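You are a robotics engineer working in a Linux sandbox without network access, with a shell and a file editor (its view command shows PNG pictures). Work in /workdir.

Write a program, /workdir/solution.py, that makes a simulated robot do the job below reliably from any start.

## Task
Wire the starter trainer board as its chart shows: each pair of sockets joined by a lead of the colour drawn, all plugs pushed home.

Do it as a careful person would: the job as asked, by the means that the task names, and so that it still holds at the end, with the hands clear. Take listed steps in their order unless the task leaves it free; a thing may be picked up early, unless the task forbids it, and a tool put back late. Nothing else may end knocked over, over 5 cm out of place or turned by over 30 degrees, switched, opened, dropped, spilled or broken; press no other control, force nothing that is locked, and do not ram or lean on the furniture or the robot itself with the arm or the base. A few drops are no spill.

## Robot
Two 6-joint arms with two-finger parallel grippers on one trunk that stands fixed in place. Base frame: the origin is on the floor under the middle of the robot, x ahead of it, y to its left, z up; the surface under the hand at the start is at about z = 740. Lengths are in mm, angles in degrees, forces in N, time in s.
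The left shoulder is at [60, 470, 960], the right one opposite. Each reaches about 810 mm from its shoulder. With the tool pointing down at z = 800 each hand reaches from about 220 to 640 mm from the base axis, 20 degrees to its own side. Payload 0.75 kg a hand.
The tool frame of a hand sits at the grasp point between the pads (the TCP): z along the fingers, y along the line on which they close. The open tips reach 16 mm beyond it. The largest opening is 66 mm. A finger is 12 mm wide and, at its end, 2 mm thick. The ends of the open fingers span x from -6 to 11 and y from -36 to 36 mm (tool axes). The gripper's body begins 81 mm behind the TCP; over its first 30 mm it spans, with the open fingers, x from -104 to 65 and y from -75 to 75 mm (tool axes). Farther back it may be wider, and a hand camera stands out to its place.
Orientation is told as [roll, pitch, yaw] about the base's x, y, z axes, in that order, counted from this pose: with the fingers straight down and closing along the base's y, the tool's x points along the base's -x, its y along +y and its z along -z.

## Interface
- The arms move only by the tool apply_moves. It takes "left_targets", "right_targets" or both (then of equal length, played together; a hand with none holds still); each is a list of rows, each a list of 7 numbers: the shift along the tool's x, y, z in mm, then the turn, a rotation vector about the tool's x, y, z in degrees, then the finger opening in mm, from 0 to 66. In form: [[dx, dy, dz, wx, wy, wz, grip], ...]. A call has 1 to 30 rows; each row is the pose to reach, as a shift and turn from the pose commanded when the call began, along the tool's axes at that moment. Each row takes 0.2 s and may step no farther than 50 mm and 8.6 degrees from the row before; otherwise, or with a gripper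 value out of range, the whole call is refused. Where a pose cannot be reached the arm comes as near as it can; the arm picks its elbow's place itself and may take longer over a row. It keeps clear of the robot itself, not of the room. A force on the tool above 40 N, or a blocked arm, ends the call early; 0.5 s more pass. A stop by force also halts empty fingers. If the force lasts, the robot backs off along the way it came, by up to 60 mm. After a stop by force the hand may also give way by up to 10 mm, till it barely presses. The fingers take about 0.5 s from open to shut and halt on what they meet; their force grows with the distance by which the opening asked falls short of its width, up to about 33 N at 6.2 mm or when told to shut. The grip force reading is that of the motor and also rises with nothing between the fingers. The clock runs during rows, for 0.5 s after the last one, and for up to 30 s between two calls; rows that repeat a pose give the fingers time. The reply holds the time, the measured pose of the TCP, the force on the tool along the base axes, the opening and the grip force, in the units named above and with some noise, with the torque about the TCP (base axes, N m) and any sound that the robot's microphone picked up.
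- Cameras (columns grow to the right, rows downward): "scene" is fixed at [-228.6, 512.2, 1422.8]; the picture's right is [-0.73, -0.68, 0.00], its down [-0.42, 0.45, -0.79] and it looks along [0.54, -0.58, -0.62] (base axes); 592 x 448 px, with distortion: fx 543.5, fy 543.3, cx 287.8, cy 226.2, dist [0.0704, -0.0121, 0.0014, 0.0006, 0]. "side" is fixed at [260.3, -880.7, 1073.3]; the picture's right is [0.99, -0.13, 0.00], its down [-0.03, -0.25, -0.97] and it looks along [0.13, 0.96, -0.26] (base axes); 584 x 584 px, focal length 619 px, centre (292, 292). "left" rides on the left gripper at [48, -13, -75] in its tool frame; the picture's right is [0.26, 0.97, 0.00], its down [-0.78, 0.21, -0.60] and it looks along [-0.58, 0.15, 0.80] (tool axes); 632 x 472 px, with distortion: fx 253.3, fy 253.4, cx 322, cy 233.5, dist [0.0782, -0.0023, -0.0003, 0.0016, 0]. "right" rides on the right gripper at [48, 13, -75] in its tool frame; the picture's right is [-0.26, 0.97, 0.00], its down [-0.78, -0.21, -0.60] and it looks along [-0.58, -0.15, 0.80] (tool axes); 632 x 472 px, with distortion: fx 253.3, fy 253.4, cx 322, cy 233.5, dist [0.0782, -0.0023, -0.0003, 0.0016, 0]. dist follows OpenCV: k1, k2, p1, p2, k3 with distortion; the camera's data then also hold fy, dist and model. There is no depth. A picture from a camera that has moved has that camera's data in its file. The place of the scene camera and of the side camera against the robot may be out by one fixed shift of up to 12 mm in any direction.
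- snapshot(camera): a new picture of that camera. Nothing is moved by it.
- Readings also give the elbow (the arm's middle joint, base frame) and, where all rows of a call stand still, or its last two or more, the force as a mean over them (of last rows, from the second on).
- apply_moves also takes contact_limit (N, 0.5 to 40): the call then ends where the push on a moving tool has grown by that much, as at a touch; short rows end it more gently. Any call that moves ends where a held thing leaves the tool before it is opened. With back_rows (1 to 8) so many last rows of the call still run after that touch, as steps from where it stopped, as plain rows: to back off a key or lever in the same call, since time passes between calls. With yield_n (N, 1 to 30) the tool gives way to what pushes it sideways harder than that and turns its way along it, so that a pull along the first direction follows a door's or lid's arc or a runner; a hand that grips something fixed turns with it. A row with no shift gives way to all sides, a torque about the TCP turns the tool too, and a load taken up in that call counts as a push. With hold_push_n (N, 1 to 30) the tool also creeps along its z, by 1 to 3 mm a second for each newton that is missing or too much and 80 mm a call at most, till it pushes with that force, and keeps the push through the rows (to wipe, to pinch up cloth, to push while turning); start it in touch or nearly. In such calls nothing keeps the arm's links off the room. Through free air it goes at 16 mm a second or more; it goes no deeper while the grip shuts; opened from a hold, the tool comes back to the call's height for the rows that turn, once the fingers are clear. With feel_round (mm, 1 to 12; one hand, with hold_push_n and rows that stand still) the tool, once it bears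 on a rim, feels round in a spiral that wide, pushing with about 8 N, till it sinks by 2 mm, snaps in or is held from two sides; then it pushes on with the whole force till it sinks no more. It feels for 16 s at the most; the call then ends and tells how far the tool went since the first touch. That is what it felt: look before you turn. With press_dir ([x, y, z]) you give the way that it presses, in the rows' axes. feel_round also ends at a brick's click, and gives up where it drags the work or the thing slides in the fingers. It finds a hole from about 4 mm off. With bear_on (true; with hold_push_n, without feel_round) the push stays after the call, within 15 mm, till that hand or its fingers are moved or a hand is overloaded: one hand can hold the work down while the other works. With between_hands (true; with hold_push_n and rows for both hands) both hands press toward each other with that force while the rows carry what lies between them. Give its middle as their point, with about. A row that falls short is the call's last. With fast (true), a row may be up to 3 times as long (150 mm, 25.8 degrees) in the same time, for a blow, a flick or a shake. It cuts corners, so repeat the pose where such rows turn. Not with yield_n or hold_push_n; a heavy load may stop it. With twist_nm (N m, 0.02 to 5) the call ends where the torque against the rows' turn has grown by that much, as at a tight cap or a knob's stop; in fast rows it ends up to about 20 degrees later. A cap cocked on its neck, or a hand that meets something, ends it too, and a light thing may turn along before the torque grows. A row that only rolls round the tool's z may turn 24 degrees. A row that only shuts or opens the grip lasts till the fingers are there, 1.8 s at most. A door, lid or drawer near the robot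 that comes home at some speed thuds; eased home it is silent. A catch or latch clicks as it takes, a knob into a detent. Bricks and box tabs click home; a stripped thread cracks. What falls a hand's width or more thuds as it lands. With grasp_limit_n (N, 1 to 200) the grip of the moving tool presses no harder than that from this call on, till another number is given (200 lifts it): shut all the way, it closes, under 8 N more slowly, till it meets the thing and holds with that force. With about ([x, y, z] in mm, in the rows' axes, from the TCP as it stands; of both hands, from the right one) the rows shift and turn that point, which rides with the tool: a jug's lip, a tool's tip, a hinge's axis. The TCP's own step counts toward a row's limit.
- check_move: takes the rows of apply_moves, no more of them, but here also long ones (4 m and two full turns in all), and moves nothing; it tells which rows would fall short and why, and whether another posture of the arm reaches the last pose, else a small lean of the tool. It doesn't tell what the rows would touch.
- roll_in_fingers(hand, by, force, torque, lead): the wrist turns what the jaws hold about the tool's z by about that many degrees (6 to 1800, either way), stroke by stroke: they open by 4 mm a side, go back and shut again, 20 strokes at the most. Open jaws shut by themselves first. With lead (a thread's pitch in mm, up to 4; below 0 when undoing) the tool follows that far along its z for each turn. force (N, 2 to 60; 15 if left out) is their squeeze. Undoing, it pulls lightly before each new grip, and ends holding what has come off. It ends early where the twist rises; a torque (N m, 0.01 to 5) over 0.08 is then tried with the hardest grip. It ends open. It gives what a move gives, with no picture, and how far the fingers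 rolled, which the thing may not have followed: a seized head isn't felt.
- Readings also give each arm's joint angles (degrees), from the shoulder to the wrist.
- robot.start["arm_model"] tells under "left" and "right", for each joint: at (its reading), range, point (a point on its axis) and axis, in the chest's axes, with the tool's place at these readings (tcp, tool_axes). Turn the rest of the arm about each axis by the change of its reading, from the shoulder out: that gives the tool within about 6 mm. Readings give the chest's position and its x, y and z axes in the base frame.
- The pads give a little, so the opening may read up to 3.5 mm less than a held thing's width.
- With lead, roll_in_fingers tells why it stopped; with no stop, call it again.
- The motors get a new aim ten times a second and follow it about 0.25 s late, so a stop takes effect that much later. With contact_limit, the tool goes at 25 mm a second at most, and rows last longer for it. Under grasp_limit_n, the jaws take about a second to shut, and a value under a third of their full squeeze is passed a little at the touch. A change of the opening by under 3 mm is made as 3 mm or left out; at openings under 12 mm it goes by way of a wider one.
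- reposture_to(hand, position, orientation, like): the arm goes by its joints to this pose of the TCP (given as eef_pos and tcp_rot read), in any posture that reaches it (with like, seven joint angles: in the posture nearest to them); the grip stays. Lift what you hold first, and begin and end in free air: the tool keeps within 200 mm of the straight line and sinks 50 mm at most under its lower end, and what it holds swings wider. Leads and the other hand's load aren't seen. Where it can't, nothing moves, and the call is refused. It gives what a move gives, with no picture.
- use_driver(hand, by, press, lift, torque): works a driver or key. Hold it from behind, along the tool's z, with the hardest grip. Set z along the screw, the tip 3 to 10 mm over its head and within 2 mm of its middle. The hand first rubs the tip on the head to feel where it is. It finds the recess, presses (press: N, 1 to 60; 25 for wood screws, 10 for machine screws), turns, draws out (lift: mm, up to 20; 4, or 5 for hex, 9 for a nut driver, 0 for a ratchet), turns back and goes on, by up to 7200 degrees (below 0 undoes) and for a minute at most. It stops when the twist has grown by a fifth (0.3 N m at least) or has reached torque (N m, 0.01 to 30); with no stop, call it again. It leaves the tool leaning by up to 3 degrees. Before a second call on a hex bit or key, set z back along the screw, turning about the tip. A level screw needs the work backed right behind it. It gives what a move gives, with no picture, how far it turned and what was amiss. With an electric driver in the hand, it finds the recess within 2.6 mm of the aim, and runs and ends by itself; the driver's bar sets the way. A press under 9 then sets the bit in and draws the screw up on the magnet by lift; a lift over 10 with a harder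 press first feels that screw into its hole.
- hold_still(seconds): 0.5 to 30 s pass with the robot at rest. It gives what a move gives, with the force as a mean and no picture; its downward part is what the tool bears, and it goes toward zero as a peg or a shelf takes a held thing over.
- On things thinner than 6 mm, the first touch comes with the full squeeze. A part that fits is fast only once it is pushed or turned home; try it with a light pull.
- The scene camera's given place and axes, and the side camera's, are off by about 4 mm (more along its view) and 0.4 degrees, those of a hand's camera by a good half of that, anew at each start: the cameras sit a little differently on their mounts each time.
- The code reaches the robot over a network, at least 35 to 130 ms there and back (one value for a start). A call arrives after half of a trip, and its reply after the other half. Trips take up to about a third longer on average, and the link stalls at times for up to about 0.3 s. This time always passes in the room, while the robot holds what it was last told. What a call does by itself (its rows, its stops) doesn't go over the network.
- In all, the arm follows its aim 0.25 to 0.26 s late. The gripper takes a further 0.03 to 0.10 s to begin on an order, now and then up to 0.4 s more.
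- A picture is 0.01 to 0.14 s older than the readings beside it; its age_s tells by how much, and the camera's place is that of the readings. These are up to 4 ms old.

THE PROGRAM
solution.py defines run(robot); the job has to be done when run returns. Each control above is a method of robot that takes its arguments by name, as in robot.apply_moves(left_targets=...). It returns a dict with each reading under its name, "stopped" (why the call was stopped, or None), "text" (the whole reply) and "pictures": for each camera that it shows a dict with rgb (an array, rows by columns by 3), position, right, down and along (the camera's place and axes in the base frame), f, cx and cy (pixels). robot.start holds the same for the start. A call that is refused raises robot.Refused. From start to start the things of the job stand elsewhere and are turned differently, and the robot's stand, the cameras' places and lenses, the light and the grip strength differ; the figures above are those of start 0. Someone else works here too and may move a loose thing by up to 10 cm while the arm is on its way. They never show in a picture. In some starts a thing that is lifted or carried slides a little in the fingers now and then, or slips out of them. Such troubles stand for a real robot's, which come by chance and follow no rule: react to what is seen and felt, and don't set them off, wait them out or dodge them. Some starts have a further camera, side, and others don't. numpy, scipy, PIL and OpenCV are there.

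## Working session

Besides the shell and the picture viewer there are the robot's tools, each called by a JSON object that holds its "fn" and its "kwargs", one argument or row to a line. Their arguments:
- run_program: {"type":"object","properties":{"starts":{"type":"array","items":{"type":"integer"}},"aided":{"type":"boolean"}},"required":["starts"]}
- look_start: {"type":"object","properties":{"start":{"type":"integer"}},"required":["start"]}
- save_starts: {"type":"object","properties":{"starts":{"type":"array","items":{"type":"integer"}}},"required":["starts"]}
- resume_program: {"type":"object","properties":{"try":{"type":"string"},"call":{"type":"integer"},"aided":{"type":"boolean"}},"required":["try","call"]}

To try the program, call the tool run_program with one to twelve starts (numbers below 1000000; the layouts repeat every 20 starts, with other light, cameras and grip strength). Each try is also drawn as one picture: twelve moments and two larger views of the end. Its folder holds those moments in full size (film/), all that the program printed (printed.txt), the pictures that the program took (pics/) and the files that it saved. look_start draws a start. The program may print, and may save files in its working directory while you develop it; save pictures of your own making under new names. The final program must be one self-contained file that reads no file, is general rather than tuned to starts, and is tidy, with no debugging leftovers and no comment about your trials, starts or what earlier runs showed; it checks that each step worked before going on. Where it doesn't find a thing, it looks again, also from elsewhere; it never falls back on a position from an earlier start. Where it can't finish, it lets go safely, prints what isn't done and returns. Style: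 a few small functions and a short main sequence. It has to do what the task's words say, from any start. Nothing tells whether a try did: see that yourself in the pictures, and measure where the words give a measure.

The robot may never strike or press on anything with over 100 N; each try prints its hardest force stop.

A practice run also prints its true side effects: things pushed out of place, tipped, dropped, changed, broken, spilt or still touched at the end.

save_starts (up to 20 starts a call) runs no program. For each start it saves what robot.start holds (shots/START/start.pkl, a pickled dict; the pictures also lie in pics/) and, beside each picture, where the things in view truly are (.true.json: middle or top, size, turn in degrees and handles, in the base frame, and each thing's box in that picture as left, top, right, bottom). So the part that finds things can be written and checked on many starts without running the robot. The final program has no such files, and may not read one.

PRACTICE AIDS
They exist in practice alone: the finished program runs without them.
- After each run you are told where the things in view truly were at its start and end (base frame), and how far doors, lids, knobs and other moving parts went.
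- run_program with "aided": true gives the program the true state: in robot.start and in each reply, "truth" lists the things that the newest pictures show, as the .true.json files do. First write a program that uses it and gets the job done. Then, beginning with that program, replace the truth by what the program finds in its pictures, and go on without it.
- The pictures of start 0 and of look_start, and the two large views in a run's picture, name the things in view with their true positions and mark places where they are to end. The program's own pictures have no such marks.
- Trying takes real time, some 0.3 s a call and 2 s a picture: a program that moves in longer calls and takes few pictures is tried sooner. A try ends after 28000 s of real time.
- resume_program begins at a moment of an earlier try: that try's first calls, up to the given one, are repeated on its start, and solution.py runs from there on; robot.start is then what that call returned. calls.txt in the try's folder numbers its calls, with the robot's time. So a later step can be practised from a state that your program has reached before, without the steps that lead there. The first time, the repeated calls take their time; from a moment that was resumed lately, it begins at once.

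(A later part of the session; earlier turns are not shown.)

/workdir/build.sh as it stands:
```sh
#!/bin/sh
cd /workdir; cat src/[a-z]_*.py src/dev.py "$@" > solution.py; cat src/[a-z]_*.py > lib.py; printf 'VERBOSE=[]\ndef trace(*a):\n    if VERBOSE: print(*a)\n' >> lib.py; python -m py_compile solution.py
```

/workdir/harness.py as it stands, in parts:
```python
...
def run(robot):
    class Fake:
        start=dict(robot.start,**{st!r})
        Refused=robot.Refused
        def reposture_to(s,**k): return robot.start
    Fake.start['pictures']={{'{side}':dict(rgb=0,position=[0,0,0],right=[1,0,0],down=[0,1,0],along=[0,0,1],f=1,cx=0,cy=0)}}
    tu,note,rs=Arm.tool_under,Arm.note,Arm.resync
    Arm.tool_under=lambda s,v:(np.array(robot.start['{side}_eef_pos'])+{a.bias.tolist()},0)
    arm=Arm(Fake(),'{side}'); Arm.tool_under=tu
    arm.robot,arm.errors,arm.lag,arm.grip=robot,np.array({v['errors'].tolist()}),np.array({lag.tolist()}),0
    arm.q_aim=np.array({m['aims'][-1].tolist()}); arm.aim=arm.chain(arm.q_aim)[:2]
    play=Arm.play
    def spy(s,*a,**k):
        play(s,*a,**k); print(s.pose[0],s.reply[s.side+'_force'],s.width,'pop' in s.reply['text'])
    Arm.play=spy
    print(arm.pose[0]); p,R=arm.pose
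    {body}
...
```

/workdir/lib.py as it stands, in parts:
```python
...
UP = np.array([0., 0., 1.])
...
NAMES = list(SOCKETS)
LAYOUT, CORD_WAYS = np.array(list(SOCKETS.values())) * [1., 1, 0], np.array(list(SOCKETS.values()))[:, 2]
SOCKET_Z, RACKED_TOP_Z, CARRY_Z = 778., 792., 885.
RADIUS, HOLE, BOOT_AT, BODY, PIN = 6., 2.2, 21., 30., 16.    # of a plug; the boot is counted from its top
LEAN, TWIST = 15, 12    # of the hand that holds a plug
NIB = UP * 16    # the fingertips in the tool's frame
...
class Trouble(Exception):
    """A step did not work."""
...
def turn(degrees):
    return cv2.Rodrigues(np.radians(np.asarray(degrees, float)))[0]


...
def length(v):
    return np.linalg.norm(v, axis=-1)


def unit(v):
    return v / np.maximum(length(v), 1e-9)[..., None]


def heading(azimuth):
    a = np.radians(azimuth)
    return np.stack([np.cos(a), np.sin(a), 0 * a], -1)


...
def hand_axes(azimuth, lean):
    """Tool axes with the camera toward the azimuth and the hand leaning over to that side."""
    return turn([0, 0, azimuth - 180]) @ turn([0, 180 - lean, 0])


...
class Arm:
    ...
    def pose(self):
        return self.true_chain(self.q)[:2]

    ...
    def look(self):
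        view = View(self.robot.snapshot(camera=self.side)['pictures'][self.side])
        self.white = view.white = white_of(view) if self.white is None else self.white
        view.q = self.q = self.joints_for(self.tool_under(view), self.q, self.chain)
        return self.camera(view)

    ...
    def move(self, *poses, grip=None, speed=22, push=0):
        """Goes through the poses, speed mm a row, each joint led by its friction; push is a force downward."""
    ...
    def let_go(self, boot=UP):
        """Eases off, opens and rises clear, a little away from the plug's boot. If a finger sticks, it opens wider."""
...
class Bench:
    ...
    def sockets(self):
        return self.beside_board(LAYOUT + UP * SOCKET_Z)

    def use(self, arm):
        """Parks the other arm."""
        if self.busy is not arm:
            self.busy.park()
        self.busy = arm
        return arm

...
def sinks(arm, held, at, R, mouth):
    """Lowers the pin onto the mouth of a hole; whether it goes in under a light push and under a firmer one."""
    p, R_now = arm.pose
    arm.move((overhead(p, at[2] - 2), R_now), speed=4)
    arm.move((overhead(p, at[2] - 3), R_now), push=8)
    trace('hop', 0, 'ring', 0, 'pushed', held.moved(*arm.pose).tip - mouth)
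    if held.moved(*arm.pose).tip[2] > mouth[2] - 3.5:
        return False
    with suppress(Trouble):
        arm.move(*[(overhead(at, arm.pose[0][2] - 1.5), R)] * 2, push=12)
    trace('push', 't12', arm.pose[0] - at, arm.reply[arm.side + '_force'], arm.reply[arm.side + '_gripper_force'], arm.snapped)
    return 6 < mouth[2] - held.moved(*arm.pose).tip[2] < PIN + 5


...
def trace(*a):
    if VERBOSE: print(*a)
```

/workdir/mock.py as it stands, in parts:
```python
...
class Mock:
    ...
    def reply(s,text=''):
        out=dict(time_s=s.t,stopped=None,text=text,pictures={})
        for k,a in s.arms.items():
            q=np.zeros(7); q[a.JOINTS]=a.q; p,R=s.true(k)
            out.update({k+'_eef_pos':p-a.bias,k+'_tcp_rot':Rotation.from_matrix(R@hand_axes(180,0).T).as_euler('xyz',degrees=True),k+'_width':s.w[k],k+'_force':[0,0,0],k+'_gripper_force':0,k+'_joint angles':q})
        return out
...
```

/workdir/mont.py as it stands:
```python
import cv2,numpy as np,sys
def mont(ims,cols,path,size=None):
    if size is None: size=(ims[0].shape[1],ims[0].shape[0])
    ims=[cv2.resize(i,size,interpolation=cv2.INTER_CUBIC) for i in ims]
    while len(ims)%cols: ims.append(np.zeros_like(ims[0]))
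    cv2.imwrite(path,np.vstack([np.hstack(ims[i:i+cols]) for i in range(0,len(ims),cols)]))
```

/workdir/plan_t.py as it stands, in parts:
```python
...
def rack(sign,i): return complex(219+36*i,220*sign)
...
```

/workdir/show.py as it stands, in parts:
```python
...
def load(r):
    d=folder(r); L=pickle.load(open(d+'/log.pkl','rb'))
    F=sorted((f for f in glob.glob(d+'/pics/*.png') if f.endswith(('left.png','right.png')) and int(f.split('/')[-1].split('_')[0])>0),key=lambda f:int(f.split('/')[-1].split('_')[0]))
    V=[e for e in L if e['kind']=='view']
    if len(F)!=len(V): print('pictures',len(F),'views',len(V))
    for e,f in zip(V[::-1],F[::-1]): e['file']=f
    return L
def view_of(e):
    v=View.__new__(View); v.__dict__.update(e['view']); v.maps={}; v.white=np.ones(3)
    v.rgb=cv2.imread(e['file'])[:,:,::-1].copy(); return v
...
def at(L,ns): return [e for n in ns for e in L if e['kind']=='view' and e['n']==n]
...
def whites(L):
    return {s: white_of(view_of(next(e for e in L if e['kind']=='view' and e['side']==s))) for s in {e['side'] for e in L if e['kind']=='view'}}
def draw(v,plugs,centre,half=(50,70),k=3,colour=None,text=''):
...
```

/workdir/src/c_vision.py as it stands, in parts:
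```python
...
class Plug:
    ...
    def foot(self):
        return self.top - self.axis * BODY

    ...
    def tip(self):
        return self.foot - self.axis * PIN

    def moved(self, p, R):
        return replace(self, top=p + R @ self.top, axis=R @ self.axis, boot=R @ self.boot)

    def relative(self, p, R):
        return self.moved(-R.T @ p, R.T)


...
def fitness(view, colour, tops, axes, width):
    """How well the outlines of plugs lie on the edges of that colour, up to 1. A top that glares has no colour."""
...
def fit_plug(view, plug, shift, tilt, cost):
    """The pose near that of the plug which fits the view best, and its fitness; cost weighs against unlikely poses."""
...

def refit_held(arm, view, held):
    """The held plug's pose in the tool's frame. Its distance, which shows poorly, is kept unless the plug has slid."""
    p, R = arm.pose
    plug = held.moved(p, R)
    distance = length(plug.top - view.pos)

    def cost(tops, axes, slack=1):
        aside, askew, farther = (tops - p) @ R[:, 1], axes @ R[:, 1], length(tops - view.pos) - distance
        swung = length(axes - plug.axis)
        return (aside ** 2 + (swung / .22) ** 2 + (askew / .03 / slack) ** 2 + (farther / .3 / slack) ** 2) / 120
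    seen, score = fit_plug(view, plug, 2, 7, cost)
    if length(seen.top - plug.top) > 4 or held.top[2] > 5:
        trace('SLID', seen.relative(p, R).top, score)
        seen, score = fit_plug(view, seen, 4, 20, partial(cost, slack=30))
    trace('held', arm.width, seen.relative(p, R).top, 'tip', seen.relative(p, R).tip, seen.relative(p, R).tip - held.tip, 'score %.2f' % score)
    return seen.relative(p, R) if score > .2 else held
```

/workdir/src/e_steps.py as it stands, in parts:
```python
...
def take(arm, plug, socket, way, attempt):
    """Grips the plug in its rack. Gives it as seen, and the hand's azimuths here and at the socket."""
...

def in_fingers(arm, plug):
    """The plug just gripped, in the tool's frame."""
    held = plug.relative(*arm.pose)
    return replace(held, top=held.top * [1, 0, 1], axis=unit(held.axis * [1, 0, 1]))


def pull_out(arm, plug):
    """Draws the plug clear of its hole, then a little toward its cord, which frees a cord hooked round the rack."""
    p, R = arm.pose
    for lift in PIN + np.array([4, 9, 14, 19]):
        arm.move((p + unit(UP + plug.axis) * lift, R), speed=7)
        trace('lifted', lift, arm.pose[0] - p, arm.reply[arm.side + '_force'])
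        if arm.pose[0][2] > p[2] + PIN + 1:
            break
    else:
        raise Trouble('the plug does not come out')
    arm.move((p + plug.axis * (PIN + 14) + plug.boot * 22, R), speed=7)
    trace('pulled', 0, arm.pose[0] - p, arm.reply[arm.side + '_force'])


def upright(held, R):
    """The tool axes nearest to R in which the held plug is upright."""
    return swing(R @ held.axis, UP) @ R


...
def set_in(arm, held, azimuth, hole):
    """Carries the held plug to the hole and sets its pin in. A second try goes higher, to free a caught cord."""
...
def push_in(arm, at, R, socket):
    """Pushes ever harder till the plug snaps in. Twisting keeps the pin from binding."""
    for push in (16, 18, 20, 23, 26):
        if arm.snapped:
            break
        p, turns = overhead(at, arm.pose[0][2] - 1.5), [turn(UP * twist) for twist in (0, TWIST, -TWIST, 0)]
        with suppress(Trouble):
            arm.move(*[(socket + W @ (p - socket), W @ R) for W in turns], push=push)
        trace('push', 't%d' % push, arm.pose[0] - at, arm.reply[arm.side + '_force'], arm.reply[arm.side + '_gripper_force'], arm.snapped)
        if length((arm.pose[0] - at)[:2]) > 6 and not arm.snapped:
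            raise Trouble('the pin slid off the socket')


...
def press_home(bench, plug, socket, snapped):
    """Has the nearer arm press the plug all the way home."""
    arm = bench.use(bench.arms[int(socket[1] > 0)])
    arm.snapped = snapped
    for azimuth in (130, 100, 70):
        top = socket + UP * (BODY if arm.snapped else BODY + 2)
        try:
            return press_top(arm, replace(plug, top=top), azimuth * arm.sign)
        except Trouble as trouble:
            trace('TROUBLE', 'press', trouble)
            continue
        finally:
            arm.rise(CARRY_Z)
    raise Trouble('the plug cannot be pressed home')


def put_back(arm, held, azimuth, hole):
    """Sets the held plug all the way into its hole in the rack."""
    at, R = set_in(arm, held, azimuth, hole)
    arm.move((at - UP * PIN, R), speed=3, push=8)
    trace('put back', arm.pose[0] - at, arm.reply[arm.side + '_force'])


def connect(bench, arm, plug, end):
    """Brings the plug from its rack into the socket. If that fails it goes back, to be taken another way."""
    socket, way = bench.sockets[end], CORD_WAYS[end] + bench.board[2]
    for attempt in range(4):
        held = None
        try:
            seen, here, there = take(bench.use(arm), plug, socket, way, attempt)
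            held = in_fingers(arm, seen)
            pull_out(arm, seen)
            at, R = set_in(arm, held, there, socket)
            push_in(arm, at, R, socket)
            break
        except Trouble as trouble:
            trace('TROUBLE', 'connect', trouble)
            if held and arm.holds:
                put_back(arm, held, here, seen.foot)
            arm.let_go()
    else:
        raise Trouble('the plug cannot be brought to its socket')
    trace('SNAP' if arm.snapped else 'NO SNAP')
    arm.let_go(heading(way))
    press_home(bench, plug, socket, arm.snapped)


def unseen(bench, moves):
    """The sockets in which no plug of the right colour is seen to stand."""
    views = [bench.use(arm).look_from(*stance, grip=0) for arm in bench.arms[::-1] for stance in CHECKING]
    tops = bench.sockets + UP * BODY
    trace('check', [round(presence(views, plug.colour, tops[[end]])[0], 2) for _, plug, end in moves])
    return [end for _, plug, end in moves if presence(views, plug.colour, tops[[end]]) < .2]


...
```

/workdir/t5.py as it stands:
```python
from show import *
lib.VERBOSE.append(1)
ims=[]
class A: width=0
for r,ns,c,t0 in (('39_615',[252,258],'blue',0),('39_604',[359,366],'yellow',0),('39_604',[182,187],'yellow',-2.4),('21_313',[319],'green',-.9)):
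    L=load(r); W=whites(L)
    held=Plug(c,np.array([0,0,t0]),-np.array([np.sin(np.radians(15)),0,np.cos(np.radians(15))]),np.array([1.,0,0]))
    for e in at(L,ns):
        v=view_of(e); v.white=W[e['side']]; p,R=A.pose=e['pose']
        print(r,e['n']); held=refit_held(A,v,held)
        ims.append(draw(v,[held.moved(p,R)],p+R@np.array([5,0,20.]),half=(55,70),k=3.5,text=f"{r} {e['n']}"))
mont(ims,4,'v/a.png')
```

```bash
cd /workdir && python - <<'E'
p='src/e_steps.py'; s=open(p).read()
a=s.index('def in_fingers'); b=s.index('def upright')
s=s[:a]+'''def in_fingers(arm, plug):
    """The plug just gripped, in the tool's frame."""
    held = plug.relative(*arm.pose)
    return replace(held, top=held.top * [1, 0, 1], axis=unit(held.axis * [1, 0, 1]))


def pull_out(arm, plug, held):
    """Lifts till the pin is seen clear, then steps toward the cord, which frees a cord hooked round the rack."""
    p, R = arm.pose
    for lift in range(22, 50, 6):
        arm.move((p + unit(UP + plug.axis) * lift, R), speed=7)
        held = refit_held(arm, arm.look(), held)
        trace('lifted', lift, arm.pose[0] - p, arm.reply[arm.side + '_force'], held.moved(*arm.pose).tip - plug.foot)
        if held.moved(*arm.pose).tip[2] > plug.foot[2] + 1:
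            arm.move((p + plug.axis * (lift + 8) + plug.boot * 22, R), speed=7)
            trace('pulled', 0, arm.pose[0] - p, arm.reply[arm.side + '_force'])
            return held
    raise Trouble('the plug does not come out')


'''+s[b:]
a=s.index('def connect'); b=s.index('def unseen')
s=s[:a]+'''def connect(bench, arm, plug, end):
    """Brings the plug from its rack into the socket. If that fails it goes back, to be taken another way."""
    socket, way = bench.sockets[end], CORD_WAYS[end] + bench.board[2]
    for attempt in range(4):
        held, arm.snapped = None, False
        try:
            seen, here, there = take(bench.use(arm), plug, socket, way, attempt)
            held = in_fingers(arm, seen)
            held = pull_out(arm, seen, held)
            push_in(arm, *set_in(arm, held, there, socket), socket)
            trace('SNAP' if arm.snapped else 'NO SNAP')
            arm.let_go(heading(way))
            break
        except Trouble as trouble:
            trace('TROUBLE', 'connect', trouble)
            if held and arm.holds:
                put_back(arm, held, here, seen.foot)
            arm.let_go()
    press_home(bench, plug, socket, arm.snapped)


'''+s[b:]
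s=s.replace("raise Trouble('the plug cannot be pressed home')","raise Trouble('it is not in its socket, or does not go home')")
open(p,'w').write(s)
E
./build.sh; python - <<'E'
from show import *
for r in ('39_615','39_604'):
    L=load(r); b=[t for t in L if t['kind']=='trace' and t['args'][0]=='cal'][-1]['args'][1]
    S=(LAYOUT+UP*SOCKET_Z)@turn(UP*b[2]).T+[*b[:2],0]
    print(r,b,S[NAMES.index('A2')],S[NAMES.index('2')])
E
sed -n '/^def put_back/,/^def unseen/p' src/e_steps.py
```

```text
39_615 [321.59  -1.26  -0.34] [ 372.73 -145.56  778.  ] [269.68  14.05 778.  ]
39_604 [323.18  -0.53   0.05] [ 375.31 -144.48  778.  ] [271.16  14.42 778.  ]
def put_back(arm, held, azimuth, hole):
    """Sets the held plug all the way into its hole in the rack."""
    at, R = set_in(arm, held, azimuth, hole)
    arm.move((at - UP * PIN, R), speed=3, push=8)
    trace('put back', arm.pose[0] - at, arm.reply[arm.side + '_force'])


def connect(bench, arm, plug, end):
    """Brings the plug from its rack into the socket. If that fails it goes back, to be taken another way."""
    socket, way = bench.sockets[end], CORD_WAYS[end] + bench.board[2]
    for attempt in range(4):
        held, arm.snapped = None, False
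        try:
            seen, here, there = take(bench.use(arm), plug, socket, way, attempt)
            held = in_fingers(arm, seen)
            held = pull_out(arm, seen, held)
            push_in(arm, *set_in(arm, held, there, socket), socket)
            trace('SNAP' if arm.snapped else 'NO SNAP')
            arm.let_go(heading(way))
            break
        except Trouble as trouble:
            trace('TROUBLE', 'connect', trouble)
            if held and arm.holds:
                put_back(arm, held, here, seen.foot)
            arm.let_go()
    press_home(bench, plug, socket, arm.snapped)


def unseen(bench, moves):
```

```bash
cd /workdir && sed -i 's/^    Arm.play=spy$/    VERBOSE.append(1)/' harness.py && python harness.py 39_615 249 'held=Plug("blue",np.zeros(3),-np.array([.259,0,.966]),np.array([1.,0,0])); S=np.array([372.73,-145.56,778.])
    held=refit_held(arm,arm.look(),held)
    push_in(arm,*set_in(arm,held,-110,S),S); arm.let_go(heading(-20))
    press_top(arm,replace(held,top=S+UP*(BODY if arm.snapped else BODY+2),axis=UP),-130); arm.rise(CARRY_Z); arm.look()' && cp solution.py s615.py && python harness.py 39_604 356 'held=Plug("yellow",np.zeros(3),-np.array([.259,0,.966]),np.array([1.,0,0])); S=np.array([271.16,14.42,778.])
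    held=refit_held(arm,arm.look(),held)
    push_in(arm,*set_in(arm,held,-15,S),S); arm.let_go(heading(-60))
    press_top(arm,replace(held,top=S+UP*(BODY if arm.snapped else BODY+2),axis=UP),-130); arm.rise(CARRY_Z); arm.look()' && cp solution.py s604.py && cp s615.py solution.py
```

```text
[[-0.25 -2.3  -0.48 -0.32 -0.53 -0.73]
 [ 0.14 -0.12  0.45  0.67  0.2   0.39]]
[[-0.24 -2.3  -0.53 -0.23 -0.75 -0.41]
 [ 0.31 -0.03  0.61  0.49  0.09  0.36]]
```

{"fn": "resume_program", "kwargs": {
  "try": "039_start615",
  "call": 249
}}

```text
start 615: the program crashed; ended at 416 s after 41 calls; force stops 0; side effects: none; picture: runs/044_start615/film.png
truly, at the start (base frame, mm): red patch lead middle [237.0, 323.0, 750.0]; red banana plug middle [255.0, 220.0, 769.0], turned 180.0 degrees; red patch lead middle [309.0, 323.0, 750.0]; red banana plug middle [291.0, 220.0, 769.0], turned 180.0 degrees; red banana plug middle [327.0, 220.0, 769.0], turned 180.0 degrees; blue patch lead middle [381.0, 323.0, 750.0]; blue banana plug middle [363.0, 220.0, 769.0], turned 180.0 degrees; blue banana plug middle [399.0, 220.0, 769.0], turned 180.0 degrees; green patch lead middle [453.0, 323.0, 750.0]; green banana plug middle [435.0, 220.0, 769.0], turned 180.0 degrees; green banana plug middle [471.0, 220.0, 769.0], turned 180.0 degrees; yellow patch lead middle [237.0, -323.0, 750.0]; yellow banana plug middle [219.0, -220.0, 769.0], turned 0.0 degrees; yellow banana plug middle [255.0, -220.0, 769.0], turned 0.0 degrees; yellow patch lead middle [309.0, -323.0, 750.0]; yellow banana plug middle [291.0, -220.0, 769.0], turned 0.0 degrees
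truly, at the end (base frame, mm): red patch lead middle [237.0, 323.0, 750.0]; red banana plug middle [219.0, 220.0, 769.0], turned 180.0 degrees; red banana plug middle [255.0, 220.0, 769.0], turned 180.0 degrees; red patch lead middle [309.0, 323.0, 750.0]; red banana plug middle [291.0, 220.0, 769.0], turned 180.0 degrees; red banana plug middle [327.0, 220.0, 769.0], turned 180.0 degrees; blue patch lead middle [381.0, 323.0, 750.0]; blue banana plug middle [363.0, 220.0, 769.0], turned 180.0 degrees; blue banana plug middle [399.0, 220.0, 769.0], turned 180.0 degrees; green patch lead middle [453.0, 323.0, 750.0]; green banana plug middle [435.0, 220.0, 769.0], turned 180.0 degrees; green banana plug middle [471.0, 220.0, 769.0], turned 180.0 degrees; yellow patch lead middle [270.0, -127.0, 770.0]; yellow banana plug middle [270.0, -15.0, 785.0], turned -18.0 degrees; yellow banana plug middle [374.0, -66.0, 785.0], turned -46.0 degrees; yellow patch lead middle [300.0, -207.0, 769.0]
[ 457.5 -237.6  816.6]
held 10.6 [ 2.1 -0.6  1.2] tip [-1.5 -1.6 47. ] [-13.4  -1.6   2.6] score 0.27
SLID [8.5 1.4 5.1] 0.34821172020405505
held 10.6 [ 2.1 -0.4 16.6] tip [12.2 10.9 60. ] [13.8 12.5 13. ] score 0.59
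ring [0. 0. 0.]
settle 1 [-0.2  0.5  0.5]
hop 0 ring 0 pushed [-1.1 -1.1 -3.7]
push t12 [-1.4  1.8 -4.2] [-7.5, -6.4, 16.1] 33.0 False
SLID [ 1.7 -0.3 16.5] 0.43282832828330525
held 10.6 [ 1.2 -0.6 16.9] tip [16.5  9.1 59.2] [ 4.3 -1.8 -0.8] score 0.66
ring [-0.9 -0.8  0. ]
settle 1 [-0.  -0.5  0.7]
hop 0 ring 0 pushed [-0.4 -1.4 -3.6]
push t12 [-0.8  0.3 -4. ] [-7.6, -7.5, 16.2] 33.1 False
SLID [ 1.1 -0.2 16.9] 0.6057394395831518
held 10.6 [ 0.9 -0.7 17.3] tip [16.9  6.9 59.8] [ 0.4 -2.2  0.6] score 0.66
ring [-1.1 -0.7  0. ]
settle 0 [-0.2  0.4 -2. ]
hop 0 ring 0 pushed [-2.6 -0.2 -4.1]
push t12 [-1.1 -0.2 -4.1] [-7.9, -7.0, 15.7] 32.9 False
SLID [ 0.9 -0.4 17.4] 0.5656758103962158
held 10.2 [ 0.6 -0.8 17.8] tip [15.7  6.9 60.6] [-1.3  0.1  0.8] score 0.64
ring [-0.9 -0.7  0. ]
settle 0 [ 0.2 -0.2 -0.1]
hop 0 ring 0 pushed [-0.7 -3.2 -4.5]
push t12 [-1.5  0.8 -5.2] [2.1, 7.7, 21.2] 33.0 False
SLID [ 0.4 -0.5 17.7] 0.6436862305533977
held 10.2 [ 0.3 -0.7 17.6] tip [17.9  4.1 59.9] [ 2.2 -2.8 -0.7] score 0.66
ring [-0.7 -0.5  0. ]
settle 1 [ 0.5 -0.  -0.6]
hop 0 ring 0 pushed [-2.3 -1.3 -8.7]
push t12 [ -1.   -1.  -11.3] [-5.7, -5.0, 10.9] 32.6 False
push t16 [ -1.1  -2.5 -12.6] [1.8, 2.9, 2.7] 32.9 False
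push t18 [ -1.2  -2.2 -13.6] [3.1, 1.3, 5.5] 32.9 False
push t20 [ -1.3  -3.  -15.1] [5.8, 5.4, 10.2] 33.5 False
push t23 [ -1.6  -2.8 -17.8] [4.8, 4.5, 10.4] 33.0 False
push t26 [-18.1 -16.  -48.3] [0.5, 0.3, 2.6] 23.8 False
Traceback (most recent call last):
  File "solution.py", line 975, in run
    push_in(arm,*set_in(arm,held,-110,S),S); arm.let_go(heading(-20))
    ~~~~~~~^^^^^^^^^^^^^^^^^^^^^^^^^^^^^^^^
  File "solution.py", line 853, in push_in
    raise Trouble('the pin slid off the socket')
<run_path>.Trouble: the pin slid off the socket
```

```bash
cd /workdir && cp s604.py solution.py
```

```text
(no output)
```

{"fn": "resume_program", "kwargs": {
  "try": "039_start604",
  "call": 356
}}

```text
start 604: the program ran to its end; ended at 523 s after 33 calls; force stops 0; side effects: none; picture: runs/045_start604/film.png
truly, at the start (base frame, mm): red patch lead middle [237.0, 323.0, 750.0]; red banana plug middle [219.0, 220.0, 769.0], turned 180.0 degrees; red banana plug middle [255.0, 220.0, 769.0], turned 180.0 degrees; red patch lead middle [309.0, 323.0, 750.0]; red banana plug middle [291.0, 220.0, 769.0], turned 180.0 degrees; red banana plug middle [327.0, 220.0, 769.0], turned 180.0 degrees; blue patch lead middle [381.0, 323.0, 750.0]; blue banana plug middle [363.0, 220.0, 769.0], turned 180.0 degrees; blue banana plug middle [399.0, 220.0, 769.0], turned 180.0 degrees; green patch lead middle [453.0, 323.0, 750.0]; green banana plug middle [435.0, 220.0, 769.0], turned 180.0 degrees; green banana plug middle [471.0, 220.0, 769.0], turned 180.0 degrees; yellow patch lead middle [237.0, -323.0, 750.0]; yellow banana plug middle [219.0, -220.0, 769.0], turned 0.0 degrees; yellow banana plug middle [255.0, -220.0, 769.0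], turned 0.0 degrees; yellow patch lead middle [309.0, -323.0, 750.0]
truly, at the end (base frame, mm): red patch lead middle [237.0, 323.0, 750.0]; red banana plug middle [219.0, 220.0, 769.0], turned 180.0 degrees; red banana plug middle [255.0, 220.0, 769.0], turned 180.0 degrees; red patch lead middle [309.0, 323.0, 750.0]; red banana plug middle [291.0, 220.0, 769.0], turned 180.0 degrees; red banana plug middle [327.0, 220.0, 769.0], turned 180.0 degrees; blue patch lead middle [381.0, 323.0, 750.0]; blue banana plug middle [363.0, 220.0, 769.0], turned 180.0 degrees; blue banana plug middle [399.0, 220.0, 769.0], turned 180.0 degrees; green patch lead middle [453.0, 323.0, 750.0]; green banana plug middle [435.0, 220.0, 769.0], turned 180.0 degrees; green banana plug middle [471.0, 220.0, 769.0], turned 180.0 degrees; yellow patch lead middle [271.0, -127.0, 767.0]; yellow banana plug middle [270.0, -15.0, 785.0], turned -17.0 degrees; yellow banana plug middle [374.0, -66.0, 785.0], turned -45.0 degrees; yellow patch lead middle [296.0, -207.0, 770.0]
[ 382.1 -226.6  823.2]
SLID [11.2  1.   6.3] 0.432583677619146
held 10.5 [ 8.2 -0.2 12.8] tip [ 2.8  0.6 58.5] [-9.1  0.6 14.1] score 0.47
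SLID [ 8.2 -0.1 12.8] 0.5996389579269192
held 10.5 [ 8.  -0.1 13.1] tip [ 2.3 -0.3 58.7] [-0.6 -0.9  0.2] score 0.60
ring [ 0.7 -0.4  0. ]
settle 5 [-0.3 -0.1 -5.4]
hop 0 ring 0 pushed [-0.5  0.1 -3.5]
push t12 [-1.2 -1.  -8.8] [4.2, 13.5, 6.8] 33.3 False
push t16 [ -0.   -1.4 -15.9] [8.9, 18.9, 9.1] 33.3 True
rose 26.45316974336015 [-0.3, -1.6, -6.9] [-3.9 -0.2 26.5]
locate [269.5  12.8 808. ] [-0. -0.  1.] foot [-0.8 -0.8 -0. ] boot -0 score 0.40
settle 4 [ 0.3  0.4 -7.9]
press 6 [-0.2  0.1 -0.4] [4.7, 13.2, 15.4] True
press 6 [-0.1  0.4 -0.4] [-6.7, -15.1, 10.2] True
press 12 [-0.3  0.2 -0.4] [5.8, 16.3, 11.4] True
press 16 [ 0.1  0.1 -0.3] [3.5, 9.4, 27.5] True
press 20 [-0.  -0.1 -0.3] [-3.3, -7.5, 21.3] True
```

```bash
cd /workdir && cat > t6.py <<'E'
from show import *
from multiprocessing import Pool
from functools import partial
def one(r):
    L=load(r); W=whites(L); out=[]; colour=None; V={e['n']:e for e in L if e['kind']=='view'}
    for t in L:
        if t['kind']!='trace': continue
        a=t['args']
        if a[0]=='====': colour=a[3]; name=a[1]
        if a[0]=='held' and t['n'] in V:
            e=V[t['n']]; v=view_of(e); v.white=W[e['side']]; p,R=e['pose']
            top,tip=a[2],a[4]; plug=Plug(colour,top,unit(top-tip),np.array([1.,0,0])).moved(p,R); distance=length(plug.top-v.pos)
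            def cost(tops, axes, slack=1):
                aside, askew, farther = (tops - p) @ R[:, 1], axes @ R[:, 1], length(tops - v.pos) - distance
                swung = length(axes - plug.axis)
                return (aside ** 2 + (swung / .22) ** 2 + (askew / .03 / slack) ** 2 + (farther / .3 / slack) ** 2) / 120
            s,sc=fit_plug(v,plug,2,7,cost); f,b=fit_plug(v,s,5,20,partial(cost,slack=30))
            out.append((r,t['n'],name,colour,sc,b,length(f.top-v.pos)-distance,(f.tip-s.tip)@R,(s.tip-plug.tip)@R))
    return out
if __name__=='__main__':
    rs=[f"{int(d[5:8])}_{d[14:]}" for b in (24,27,30,35,39) for d in sorted(glob.glob(f'runs/{b:03d}_*')) if glob.glob(d+'/pics/*1_right.png') and glob.glob(d+'/log.pkl')]
    with Pool(4) as P: O=sum(P.map(one,rs),[])
    pickle.dump(O,open('t6.pkl','wb'))
    g=np.array([o[5]-o[4] for o in O]); d=np.array([o[6] for o in O]); T=np.array([o[7] for o in O])
    print(len(O),'gain',np.percentile(g,[1,50,90,99]),'dist',np.percentile(d,[1,10,50,90,99]),'tip sd',T.std(0),'tight vs old',np.abs([o[8] for o in O]).mean(0))
    for i in np.argsort(-g)[:14]: print(*O[i][:4],'%.2f %.2f %.1f'%O[i][4:7],O[i][7])
E
nproc; time python t6.py
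```

```text
2
741 gain [-0.    0.02  0.04  0.08] dist [-2.56  0.91  3.52  6.04  8.89] tip sd [0.95 0.78 1.44] tight vs old [0.01 0.01 0.02]
39_615 258 A2 blue 0.31 0.58 12.1 [12.6   5.87  6.62]
39_615 252 A2 blue 0.34 0.51 11.7 [-10.31  -8.91   8.83]
24_513 437 0A blue 0.42 0.53 10.1 [1.27 0.96 5.08]
35_539 567 0A blue 0.41 0.50 9.9 [0.86 1.33 5.53]
39_613 591 0A blue 0.47 0.55 7.6 [0.48 0.76 4.3 ]
24_514 418 0A blue 0.46 0.55 9.7 [0.35 1.53 5.46]
35_538 573 0A blue 0.46 0.54 8.5 [0.06 1.15 5.19]
35_537 570 0A blue 0.39 0.47 7.2 [0.77 0.98 3.7 ]
27_526 386 +B red 0.48 0.56 8.6 [0.43 0.2  5.24]
30_532 425 0A blue 0.47 0.55 7.5 [0.07 1.24 4.64]
24_520 419 0A blue 0.42 0.49 9.4 [0.73 1.36 5.08]
39_604 366 2 yellow 0.52 0.59 4.4 [ 4.28 -4.71  6.34]
24_522 183 0B blue 0.43 0.50 8.1 [-0.18 -0.69  5.14]
24_514 173 0B blue 0.48 0.55 7.7 [ 0.16 -0.78  4.49]
real	1m14.769s
user	2m21.069s
sys	0m1.005s
```

```bash
cd /workdir && python - <<'E'
p='src/c_vision.py'; s=open(p).read()
a=s.index("    seen, score = fit_plug(view, plug, 2, 7, cost)"); b=s.index("    trace('held'")
s=s[:a]+'''    seen, score = fit_plug(view, plug, 2, 7, cost)
    slid, slid_score = fit_plug(view, seen, 5, 20, partial(cost, slack=20))
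    if slid_score > score + .15 or length(seen.top - plug.top) > 4 or held.top[2] > 5:
        trace('SLID', seen.relative(p, R).top, score)
        seen, score = slid, slid_score
'''+s[b:]
open(p,'w').write(s)
p='src/e_steps.py'; s=open(p).read()
s=s.replace('''    """Pushes ever harder till the plug snaps in. Twisting keeps the pin from binding."""
    for push in (16, 18, 20, 23, 26):
''','''    """Pushes ever harder till the plug snaps in, if it is held well. Twisting keeps the pin from binding."""
    held_well = length(at - socket) < BODY + PIN + 9
    for push in (16, 18, 20, 23, 26) if held_well else (12, 14):
''')
open(p,'w').write(s)
E
./build.sh; python t5.py | grep -A0 held; python harness.py 39_615 249 'held=Plug("blue",np.zeros(3),-np.array([.259,0,.966]),np.array([1.,0,0])); S=np.array([372.73,-145.56,778.])
    held=refit_held(arm,arm.look(),held)
    push_in(arm,*set_in(arm,held,-110,S),S); arm.let_go(heading(-20))
    press_top(arm,replace(held,top=S+UP*(BODY if arm.snapped else BODY+2),axis=UP),-130); arm.rise(CARRY_Z); arm.look()'
```

```text
held 0 [ 3.37  0.15 13.72] tip [13.1   9.69 57.66] [ 1.2   9.69 13.22] score 0.63
--
held 0 [ 2.02 -0.51 16.02] tip [17.04  9.36 58.37] [ 3.93 -0.33  0.71] score 0.58
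--
held 0 [ 8.43 -0.03 11.88] tip [ 2.93  1.09 57.54] [-8.98  1.09 13.11] score 0.52
--
held 0 [ 9.17 -0.17 11.94] tip [-6.81 -5.1  54.79] [-9.74 -6.19 -2.75] score 0.59
--
held 0 [ 2.73 -0.35  4.24] tip [14.97 -0.28 48.58] [ 3.06 -0.28  6.55] score 0.52
--
held 0 [ 2.14 -0.41  3.89] tip [16.93 -0.56 47.45] [ 1.96 -0.27 -1.13] score 0.48
--
held 0 [4.53 0.95 0.81] tip [14.7  -1.25 45.61] [ 2.79 -1.25  2.08] score 0.62
[[-0.25 -2.3  -0.48 -0.32 -0.53 -0.73]
 [ 0.14 -0.12  0.45  0.67  0.2   0.39]]
```

{"fn": "resume_program", "kwargs": {
  "try": "039_start615",
  "call": 249
}}

```text
start 615: the program crashed; ended at 379 s after 11 calls; force stops 0; side effects: tr blue a is still touched; picture: runs/046_start615/film.png
truly, at the start (base frame, mm): red patch lead middle [237.0, 323.0, 750.0]; red banana plug middle [255.0, 220.0, 769.0], turned 180.0 degrees; red patch lead middle [309.0, 323.0, 750.0]; red banana plug middle [291.0, 220.0, 769.0], turned 180.0 degrees; red banana plug middle [327.0, 220.0, 769.0], turned 180.0 degrees; blue patch lead middle [381.0, 323.0, 750.0]; blue banana plug middle [363.0, 220.0, 769.0], turned 180.0 degrees; blue banana plug middle [399.0, 220.0, 769.0], turned 180.0 degrees; green patch lead middle [453.0, 323.0, 750.0]; green banana plug middle [435.0, 220.0, 769.0], turned 180.0 degrees; green banana plug middle [471.0, 220.0, 769.0], turned 180.0 degrees; yellow patch lead middle [237.0, -323.0, 750.0]; yellow banana plug middle [219.0, -220.0, 769.0], turned 0.0 degrees; yellow banana plug middle [255.0, -220.0, 769.0], turned 0.0 degrees; yellow patch lead middle [309.0, -323.0, 750.0]; yellow banana plug middle [291.0, -220.0, 769.0], turned 0.0 degrees
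truly, at the end (base frame, mm): red patch lead middle [237.0, 323.0, 750.0]; red banana plug middle [219.0, 220.0, 769.0], turned 180.0 degrees; red banana plug middle [255.0, 220.0, 769.0], turned 180.0 degrees; red patch lead middle [309.0, 323.0, 750.0]; red banana plug middle [291.0, 220.0, 769.0], turned 180.0 degrees; red banana plug middle [327.0, 220.0, 769.0], turned 180.0 degrees; blue patch lead middle [381.0, 323.0, 750.0]; blue banana plug middle [363.0, 220.0, 769.0], turned 180.0 degrees; blue banana plug middle [399.0, 220.0, 769.0], turned 180.0 degrees; green patch lead middle [453.0, 323.0, 750.0]; green banana plug middle [435.0, 220.0, 769.0], turned 180.0 degrees; green banana plug middle [471.0, 220.0, 769.0], turned 180.0 degrees; yellow patch lead middle [270.0, -127.0, 770.0]; yellow banana plug middle [270.0, -15.0, 785.0], turned -18.0 degrees; yellow banana plug middle [374.0, -66.0, 785.0], turned -46.0 degrees; yellow patch lead middle [300.0, -207.0, 769.0]
[ 457.5 -237.6  816.6]
SLID [ 2.1 -0.6  1.2] 0.26916961554930996
held 10.6 [ 4.1  0.3 17. ] tip [-11.7  -5.3  59.8] [-23.6  -5.3  15.4] score 0.54
SLID [ 2.5 -0.5 16.1] 0.36467858990614754
held 10.6 [ 2.3 -0.2 17. ] tip [-8.2 -5.4 61.5] [ 3.5 -0.1  1.7] score 0.41
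ring [0. 0. 0.]
settle 2 [ 0.1  0.4 -2.6]
hop 0 ring 0 pushed [ 2.3 -0.5 -4.7]
push t12 [ -2.1  -5.  -19.8] [-3.6, -4.8, 1.5] 32.5 False
push t12 [ -3.7  -6.1 -36.7] [-11.0, -10.2, 0.5] 33.4 False
Traceback (most recent call last):
  File "solution.py", line 977, in run
    push_in(arm,*set_in(arm,held,-110,S),S); arm.let_go(heading(-20))
    ~~~~~~~^^^^^^^^^^^^^^^^^^^^^^^^^^^^^^^^
  File "solution.py", line 855, in push_in
    raise Trouble('the pin slid off the socket')
<run_path>.Trouble: the pin slid off the socket
```

```bash
cd /workdir && cat > t7.py <<'E'
from show import *
from functools import partial
import time
SET=[]
for r,n,c,extra in (('39_615',252,'blue',['042','044','046']),('39_604',359,'yellow',['043','045'])):
    L=load(r); W=whites(L); e=at(L,[n])[0]
    files=[e['file'],at(L,[n+(6 if c=='blue' else 7)])[0]['file']]
    for x in extra:
        F=sorted(glob.glob(f'runs/{x}_*/pics/*right.png')); F=[f for f in F if int(f.split('/')[-1][:3])>0]
        files+=F[:1] if x in('042','043') else F[:6] if x=='044' else F[:2]
    for f in files:
        v=view_of(dict(e,file=f)); v.white=W['right']; SET.append((f,v,e['pose'],c))
class A: width=0
def lean(a,top=(0,0,0),c='blue'): return Plug(c,np.array(top,float),-np.array([np.sin(np.radians(a)),0,np.cos(np.radians(a))]),np.array([1.,0,0]))
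if __name__=='__main__':
    ims=[]
    for f,v,pose,c in SET:
        A.pose=p,R=pose; out=[]
        for b in (lean(15,c=c),lean(15,(0,0,-3),c),lean(-20,(4,0,16),c)):
            t=time.time(); h=refit_held(A,v,b); t=time.time()-t; g=h.moved(p,R)
            out.append((h,fitness(v,c,g.top[None],g.axis[None],2)[0]))
        print(f[5:8],f[-13:-10],*[f'{h.top[2]:5.1f} {h.tip.round(0)} {s:.2f} |' for h,s in out],'%.1f'%t)
        ims.append(draw(v,[out[0][0].moved(p,R)],p+R@np.array([5,0,25.]),half=(45,55),k=2.8,text=f[5:8]+f[-14:-10]))
    mont(ims,6,'v/a.png')
E
python t7.py; python - <<'E'
import re,glob,numpy as np
num=lambda s:[float(x) for x in re.findall(r'-?\d+\.?\d*',s)]
T=np.array([num(l.split('push t12')[1])[:3] for r in range(23,40) for f in glob.glob(f'/workdir/runs/{r:03d}_*/trace.txt') for l in open(f) if '] push t12' in l])
print(len(T),np.sort(np.hypot(T[:,0],T[:,1]))[-12:].round(1),np.percentile(np.hypot(T[:,0],T[:,1]),[50,90]))
E
```

```text
dir 289  13.7 [13. 10. 58.] 0.63 |  13.3 [13. 10. 57.] 0.63 |  15.5 [-18.  -6.  56.] 0.55 | 0.1
dir 295  14.2 [17.  9. 57.] 0.57 |  13.8 [17.  9. 57.] 0.57 |  17.2 [-6. -5. 62.] 0.42 | 0.1
042 289  18.6 [11. 11. 62.] 0.63 |  16.6 [-12.  -5.  59.] 0.55 |  18.7 [-12.  -6.  62.] 0.55 | 0.2
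044 289  18.6 [11. 11. 62.] 0.63 |  16.6 [-12.  -5.  59.] 0.55 |  18.7 [-12.  -6.  62.] 0.55 | 0.2
044 292  15.2 [12. 11. 59.] 0.58 |  14.9 [12. 11. 59.] 0.57 |  15.7 [-10.  -5.  59.] 0.44 | 0.2
044 299  14.2 [16.  9. 57.] 0.65 |  13.7 [16.  9. 57.] 0.65 |  17.1 [-8. -5. 62.] 0.49 | 0.1
044 307  14.6 [17.  7. 58.] 0.65 |  14.1 [17.  7. 57.] 0.64 |  15.3 [-18.  -6.  56.] 0.55 | 0.1
044 313  14.4 [16.  7. 58.] 0.63 |  14.0 [16.  7. 58.] 0.62 |  15.3 [-18.  -6.  56.] 0.57 | 0.1
044 319  14.5 [18.  4. 58.] 0.65 |  14.1 [18.  4. 57.] 0.64 |  15.7 [18.  4. 59.] 0.65 | 0.1
046 289  18.6 [11. 11. 62.] 0.63 |  16.6 [-12.  -5.  59.] 0.55 |  18.7 [-12.  -6.  62.] 0.55 | 0.1
046 292  15.7 [12. 11. 59.] 0.56 |  15.2 [12. 11. 59.] 0.55 |  16.5 [-8. -5. 61.] 0.41 | 0.1
dir 402  11.9 [ 3.  1. 58.] 0.52 |  11.0 [ 3.  1. 57.] 0.52 |  15.4 [-8. -7. 58.] 0.53 | 0.1
dir 409  10.6 [-6. -5. 53.] 0.59 |  10.1 [-6. -5. 53.] 0.59 |  13.4 [-13.  -7.  54.] 0.60 | 0.1
043 401  11.2 [ 3.  0. 57.] 0.48 |  10.7 [ 3.  0. 56.] 0.47 |  14.1 [ 2. -0. 60.] 0.48 | 0.1
045 402  11.8 [ 3.  1. 57.] 0.46 |  11.1 [ 3.  1. 57.] 0.46 |  15.0 [ 2. -0. 61.] 0.47 | 0.1
045 405  11.5 [ 3. -0. 57.] 0.59 |  10.9 [ 3. -0. 57.] 0.59 |  13.8 [ 2. -0. 59.] 0.59 | 0.1
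824 [2.7 2.7 2.7 2.7 2.7 2.7 2.8 2.8 2.9 3.2 3.5 6.5] [1.36282661 2.14565826]
```

```bash
cd /workdir && python - <<'E'
p='src/c_vision.py'; s=open(p).read()
i=s.index('def refit_held')
s=s[:i]+'''def fit_held(view, pose, held, slack, shift, tilt):
    """A plug between the fingers, in the tool's frame. Only with slack may it lie askew or at another distance."""
    (p, R), plug = pose, held.moved(*pose)

    def cost(tops, axes):
        aside, askew, swung = (tops - p) @ R[:, 1], axes @ R[:, 1], length(axes - plug.axis)
        farther = length(tops - view.pos) - length(plug.top - view.pos)
        return (aside ** 2 + (swung / .2) ** 2 + (askew / .03 / slack) ** 2 + (farther / .3 / slack) ** 2) / 120
    seen, score = fit_plug(view, plug, shift, tilt, cost)
    return seen.relative(p, R), score


def refit_held(arm, view, held):
    """The held plug as seen now. Its distance shows poorly, so that is kept unless the plug has slid."""
    kept, score = fit_held(view, arm.pose, held, 1, 2, 7)
    slid = fit_held(view, arm.pose, replace(held, top=NIB / 2, axis=hand_axes(0, LEAN)[2]), 15, 5, 15)
    if slid[1] > score + .15 or length(kept.top - held.top) > 4 or held.top[2] > 8:
        trace('SLID', kept.top, score)
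        kept, score = slid
    trace('held', arm.width, kept.top, 'tip', kept.tip, kept.tip - held.tip, 'score %.2f' % score)
    return kept if score > .2 else held
'''
open(p,'w').write(s)
p='src/e_steps.py'; s=open(p).read()
s=s.replace("    return 6 < mouth[2] - held.moved(*arm.pose).tip[2] < PIN + 5","    sunk = mouth - held.moved(*arm.pose).tip\n    return 6 < sunk[2] < PIN + 5 and length((arm.pose[0] - at)[:2]) < 4.5")
s=s.replace("    sunk = mouth - held.moved(*arm.pose).tip\n    return 6 < sunk[2] < PIN + 5 and","    return 6 < mouth[2] - held.moved(*arm.pose).tip[2] < PIN + 5 and")
open(p,'w').write(s)
E
./build.sh; python -c "
from lib import *; print(hand_axes(0,LEAN)[2])"; python t7.py; python t5.py | grep held
```

```text
[-0.25881905  0.         -0.96592583]
dir 289  14.7 [13. 10. 59.] 0.64 |  14.7 [13. 10. 59.] 0.64 |  14.7 [13. 10. 59.] 0.64 | 0.1
dir 295  14.8 [17.  9. 57.] 0.57 |  14.8 [17.  9. 57.] 0.57 |  14.8 [17.  9. 57.] 0.57 | 0.1
042 289  18.5 [11. 11. 62.] 0.63 |  18.5 [11. 11. 62.] 0.63 |  18.5 [11. 11. 62.] 0.63 | 0.1
044 289  18.5 [11. 11. 62.] 0.63 |  18.5 [11. 11. 62.] 0.63 |  18.5 [11. 11. 62.] 0.63 | 0.1
044 292  16.1 [12. 11. 60.] 0.58 |  16.1 [12. 11. 60.] 0.58 |  16.1 [12. 11. 60.] 0.58 | 0.1
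044 299  14.4 [16.  9. 57.] 0.65 |  14.4 [16.  9. 57.] 0.65 |  14.4 [16.  9. 57.] 0.65 | 0.1
044 307  15.1 [17.  7. 58.] 0.65 |  15.1 [17.  7. 58.] 0.65 |  15.1 [17.  7. 58.] 0.65 | 0.1
044 313  14.9 [16.  7. 58.] 0.63 |  14.9 [16.  7. 58.] 0.63 |  14.9 [16.  7. 58.] 0.63 | 0.1
044 319  14.9 [18.  4. 58.] 0.65 |  14.9 [18.  4. 58.] 0.65 |  14.9 [18.  4. 58.] 0.65 | 0.1
046 289  18.5 [11. 11. 62.] 0.63 |  18.5 [11. 11. 62.] 0.63 |  18.5 [11. 11. 62.] 0.63 | 0.1
046 292  16.0 [12. 11. 60.] 0.56 |  16.0 [12. 11. 60.] 0.56 |  16.0 [12. 11. 60.] 0.56 | 0.1
dir 402  13.2 [ 3.  1. 59.] 0.52 |  13.2 [ 3.  1. 59.] 0.52 |  13.2 [ 3.  1. 59.] 0.52 | 0.1
dir 409  12.7 [-7. -5. 56.] 0.59 |  12.7 [-7. -5. 56.] 0.59 |  12.7 [-7. -5. 56.] 0.59 | 0.1
043 401  13.2 [ 2. -0. 59.] 0.48 |  13.2 [ 2. -0. 59.] 0.48 |  13.2 [ 2. -0. 59.] 0.48 | 0.1
045 402  13.5 [ 3.  1. 59.] 0.47 |  13.5 [ 3.  1. 59.] 0.47 |  13.5 [ 3.  1. 59.] 0.47 | 0.1
045 405  13.1 [ 2. -0. 59.] 0.59 |  13.1 [ 2. -0. 59.] 0.59 |  13.1 [ 2. -0. 59.] 0.59 | 0.1
held 0 [ 2.85 -0.07 14.73] tip [13.05  9.75 58.5 ] [ 1.14  9.75 14.07] score 0.64
held 0 [ 2.65 -0.24 14.83] tip [17.07  9.21 57.47] [ 4.02 -0.55 -1.03] score 0.57
held 0 [ 7.75 -0.15 13.24] tip [ 2.78  0.71 58.97] [-9.13  0.71 14.53] score 0.52
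held 0 [ 8.87 -0.28 12.52] tip [-6.72 -5.17 55.52] [-9.5  -5.88 -3.45] score 0.60
held 0 [ 1.67 -0.67  6.  ] tip [14.75 -0.54 50.1 ] [ 2.84 -0.54  8.07] score 0.53
held 0 [ 1.05 -0.71  5.62] tip [17.   -0.86 48.77] [ 2.25 -0.33 -1.33] score 0.49
held 0 [3.6  1.22 2.29] tip [14.68 -1.17 46.88] [ 2.77 -1.17  3.35] score 0.61
```

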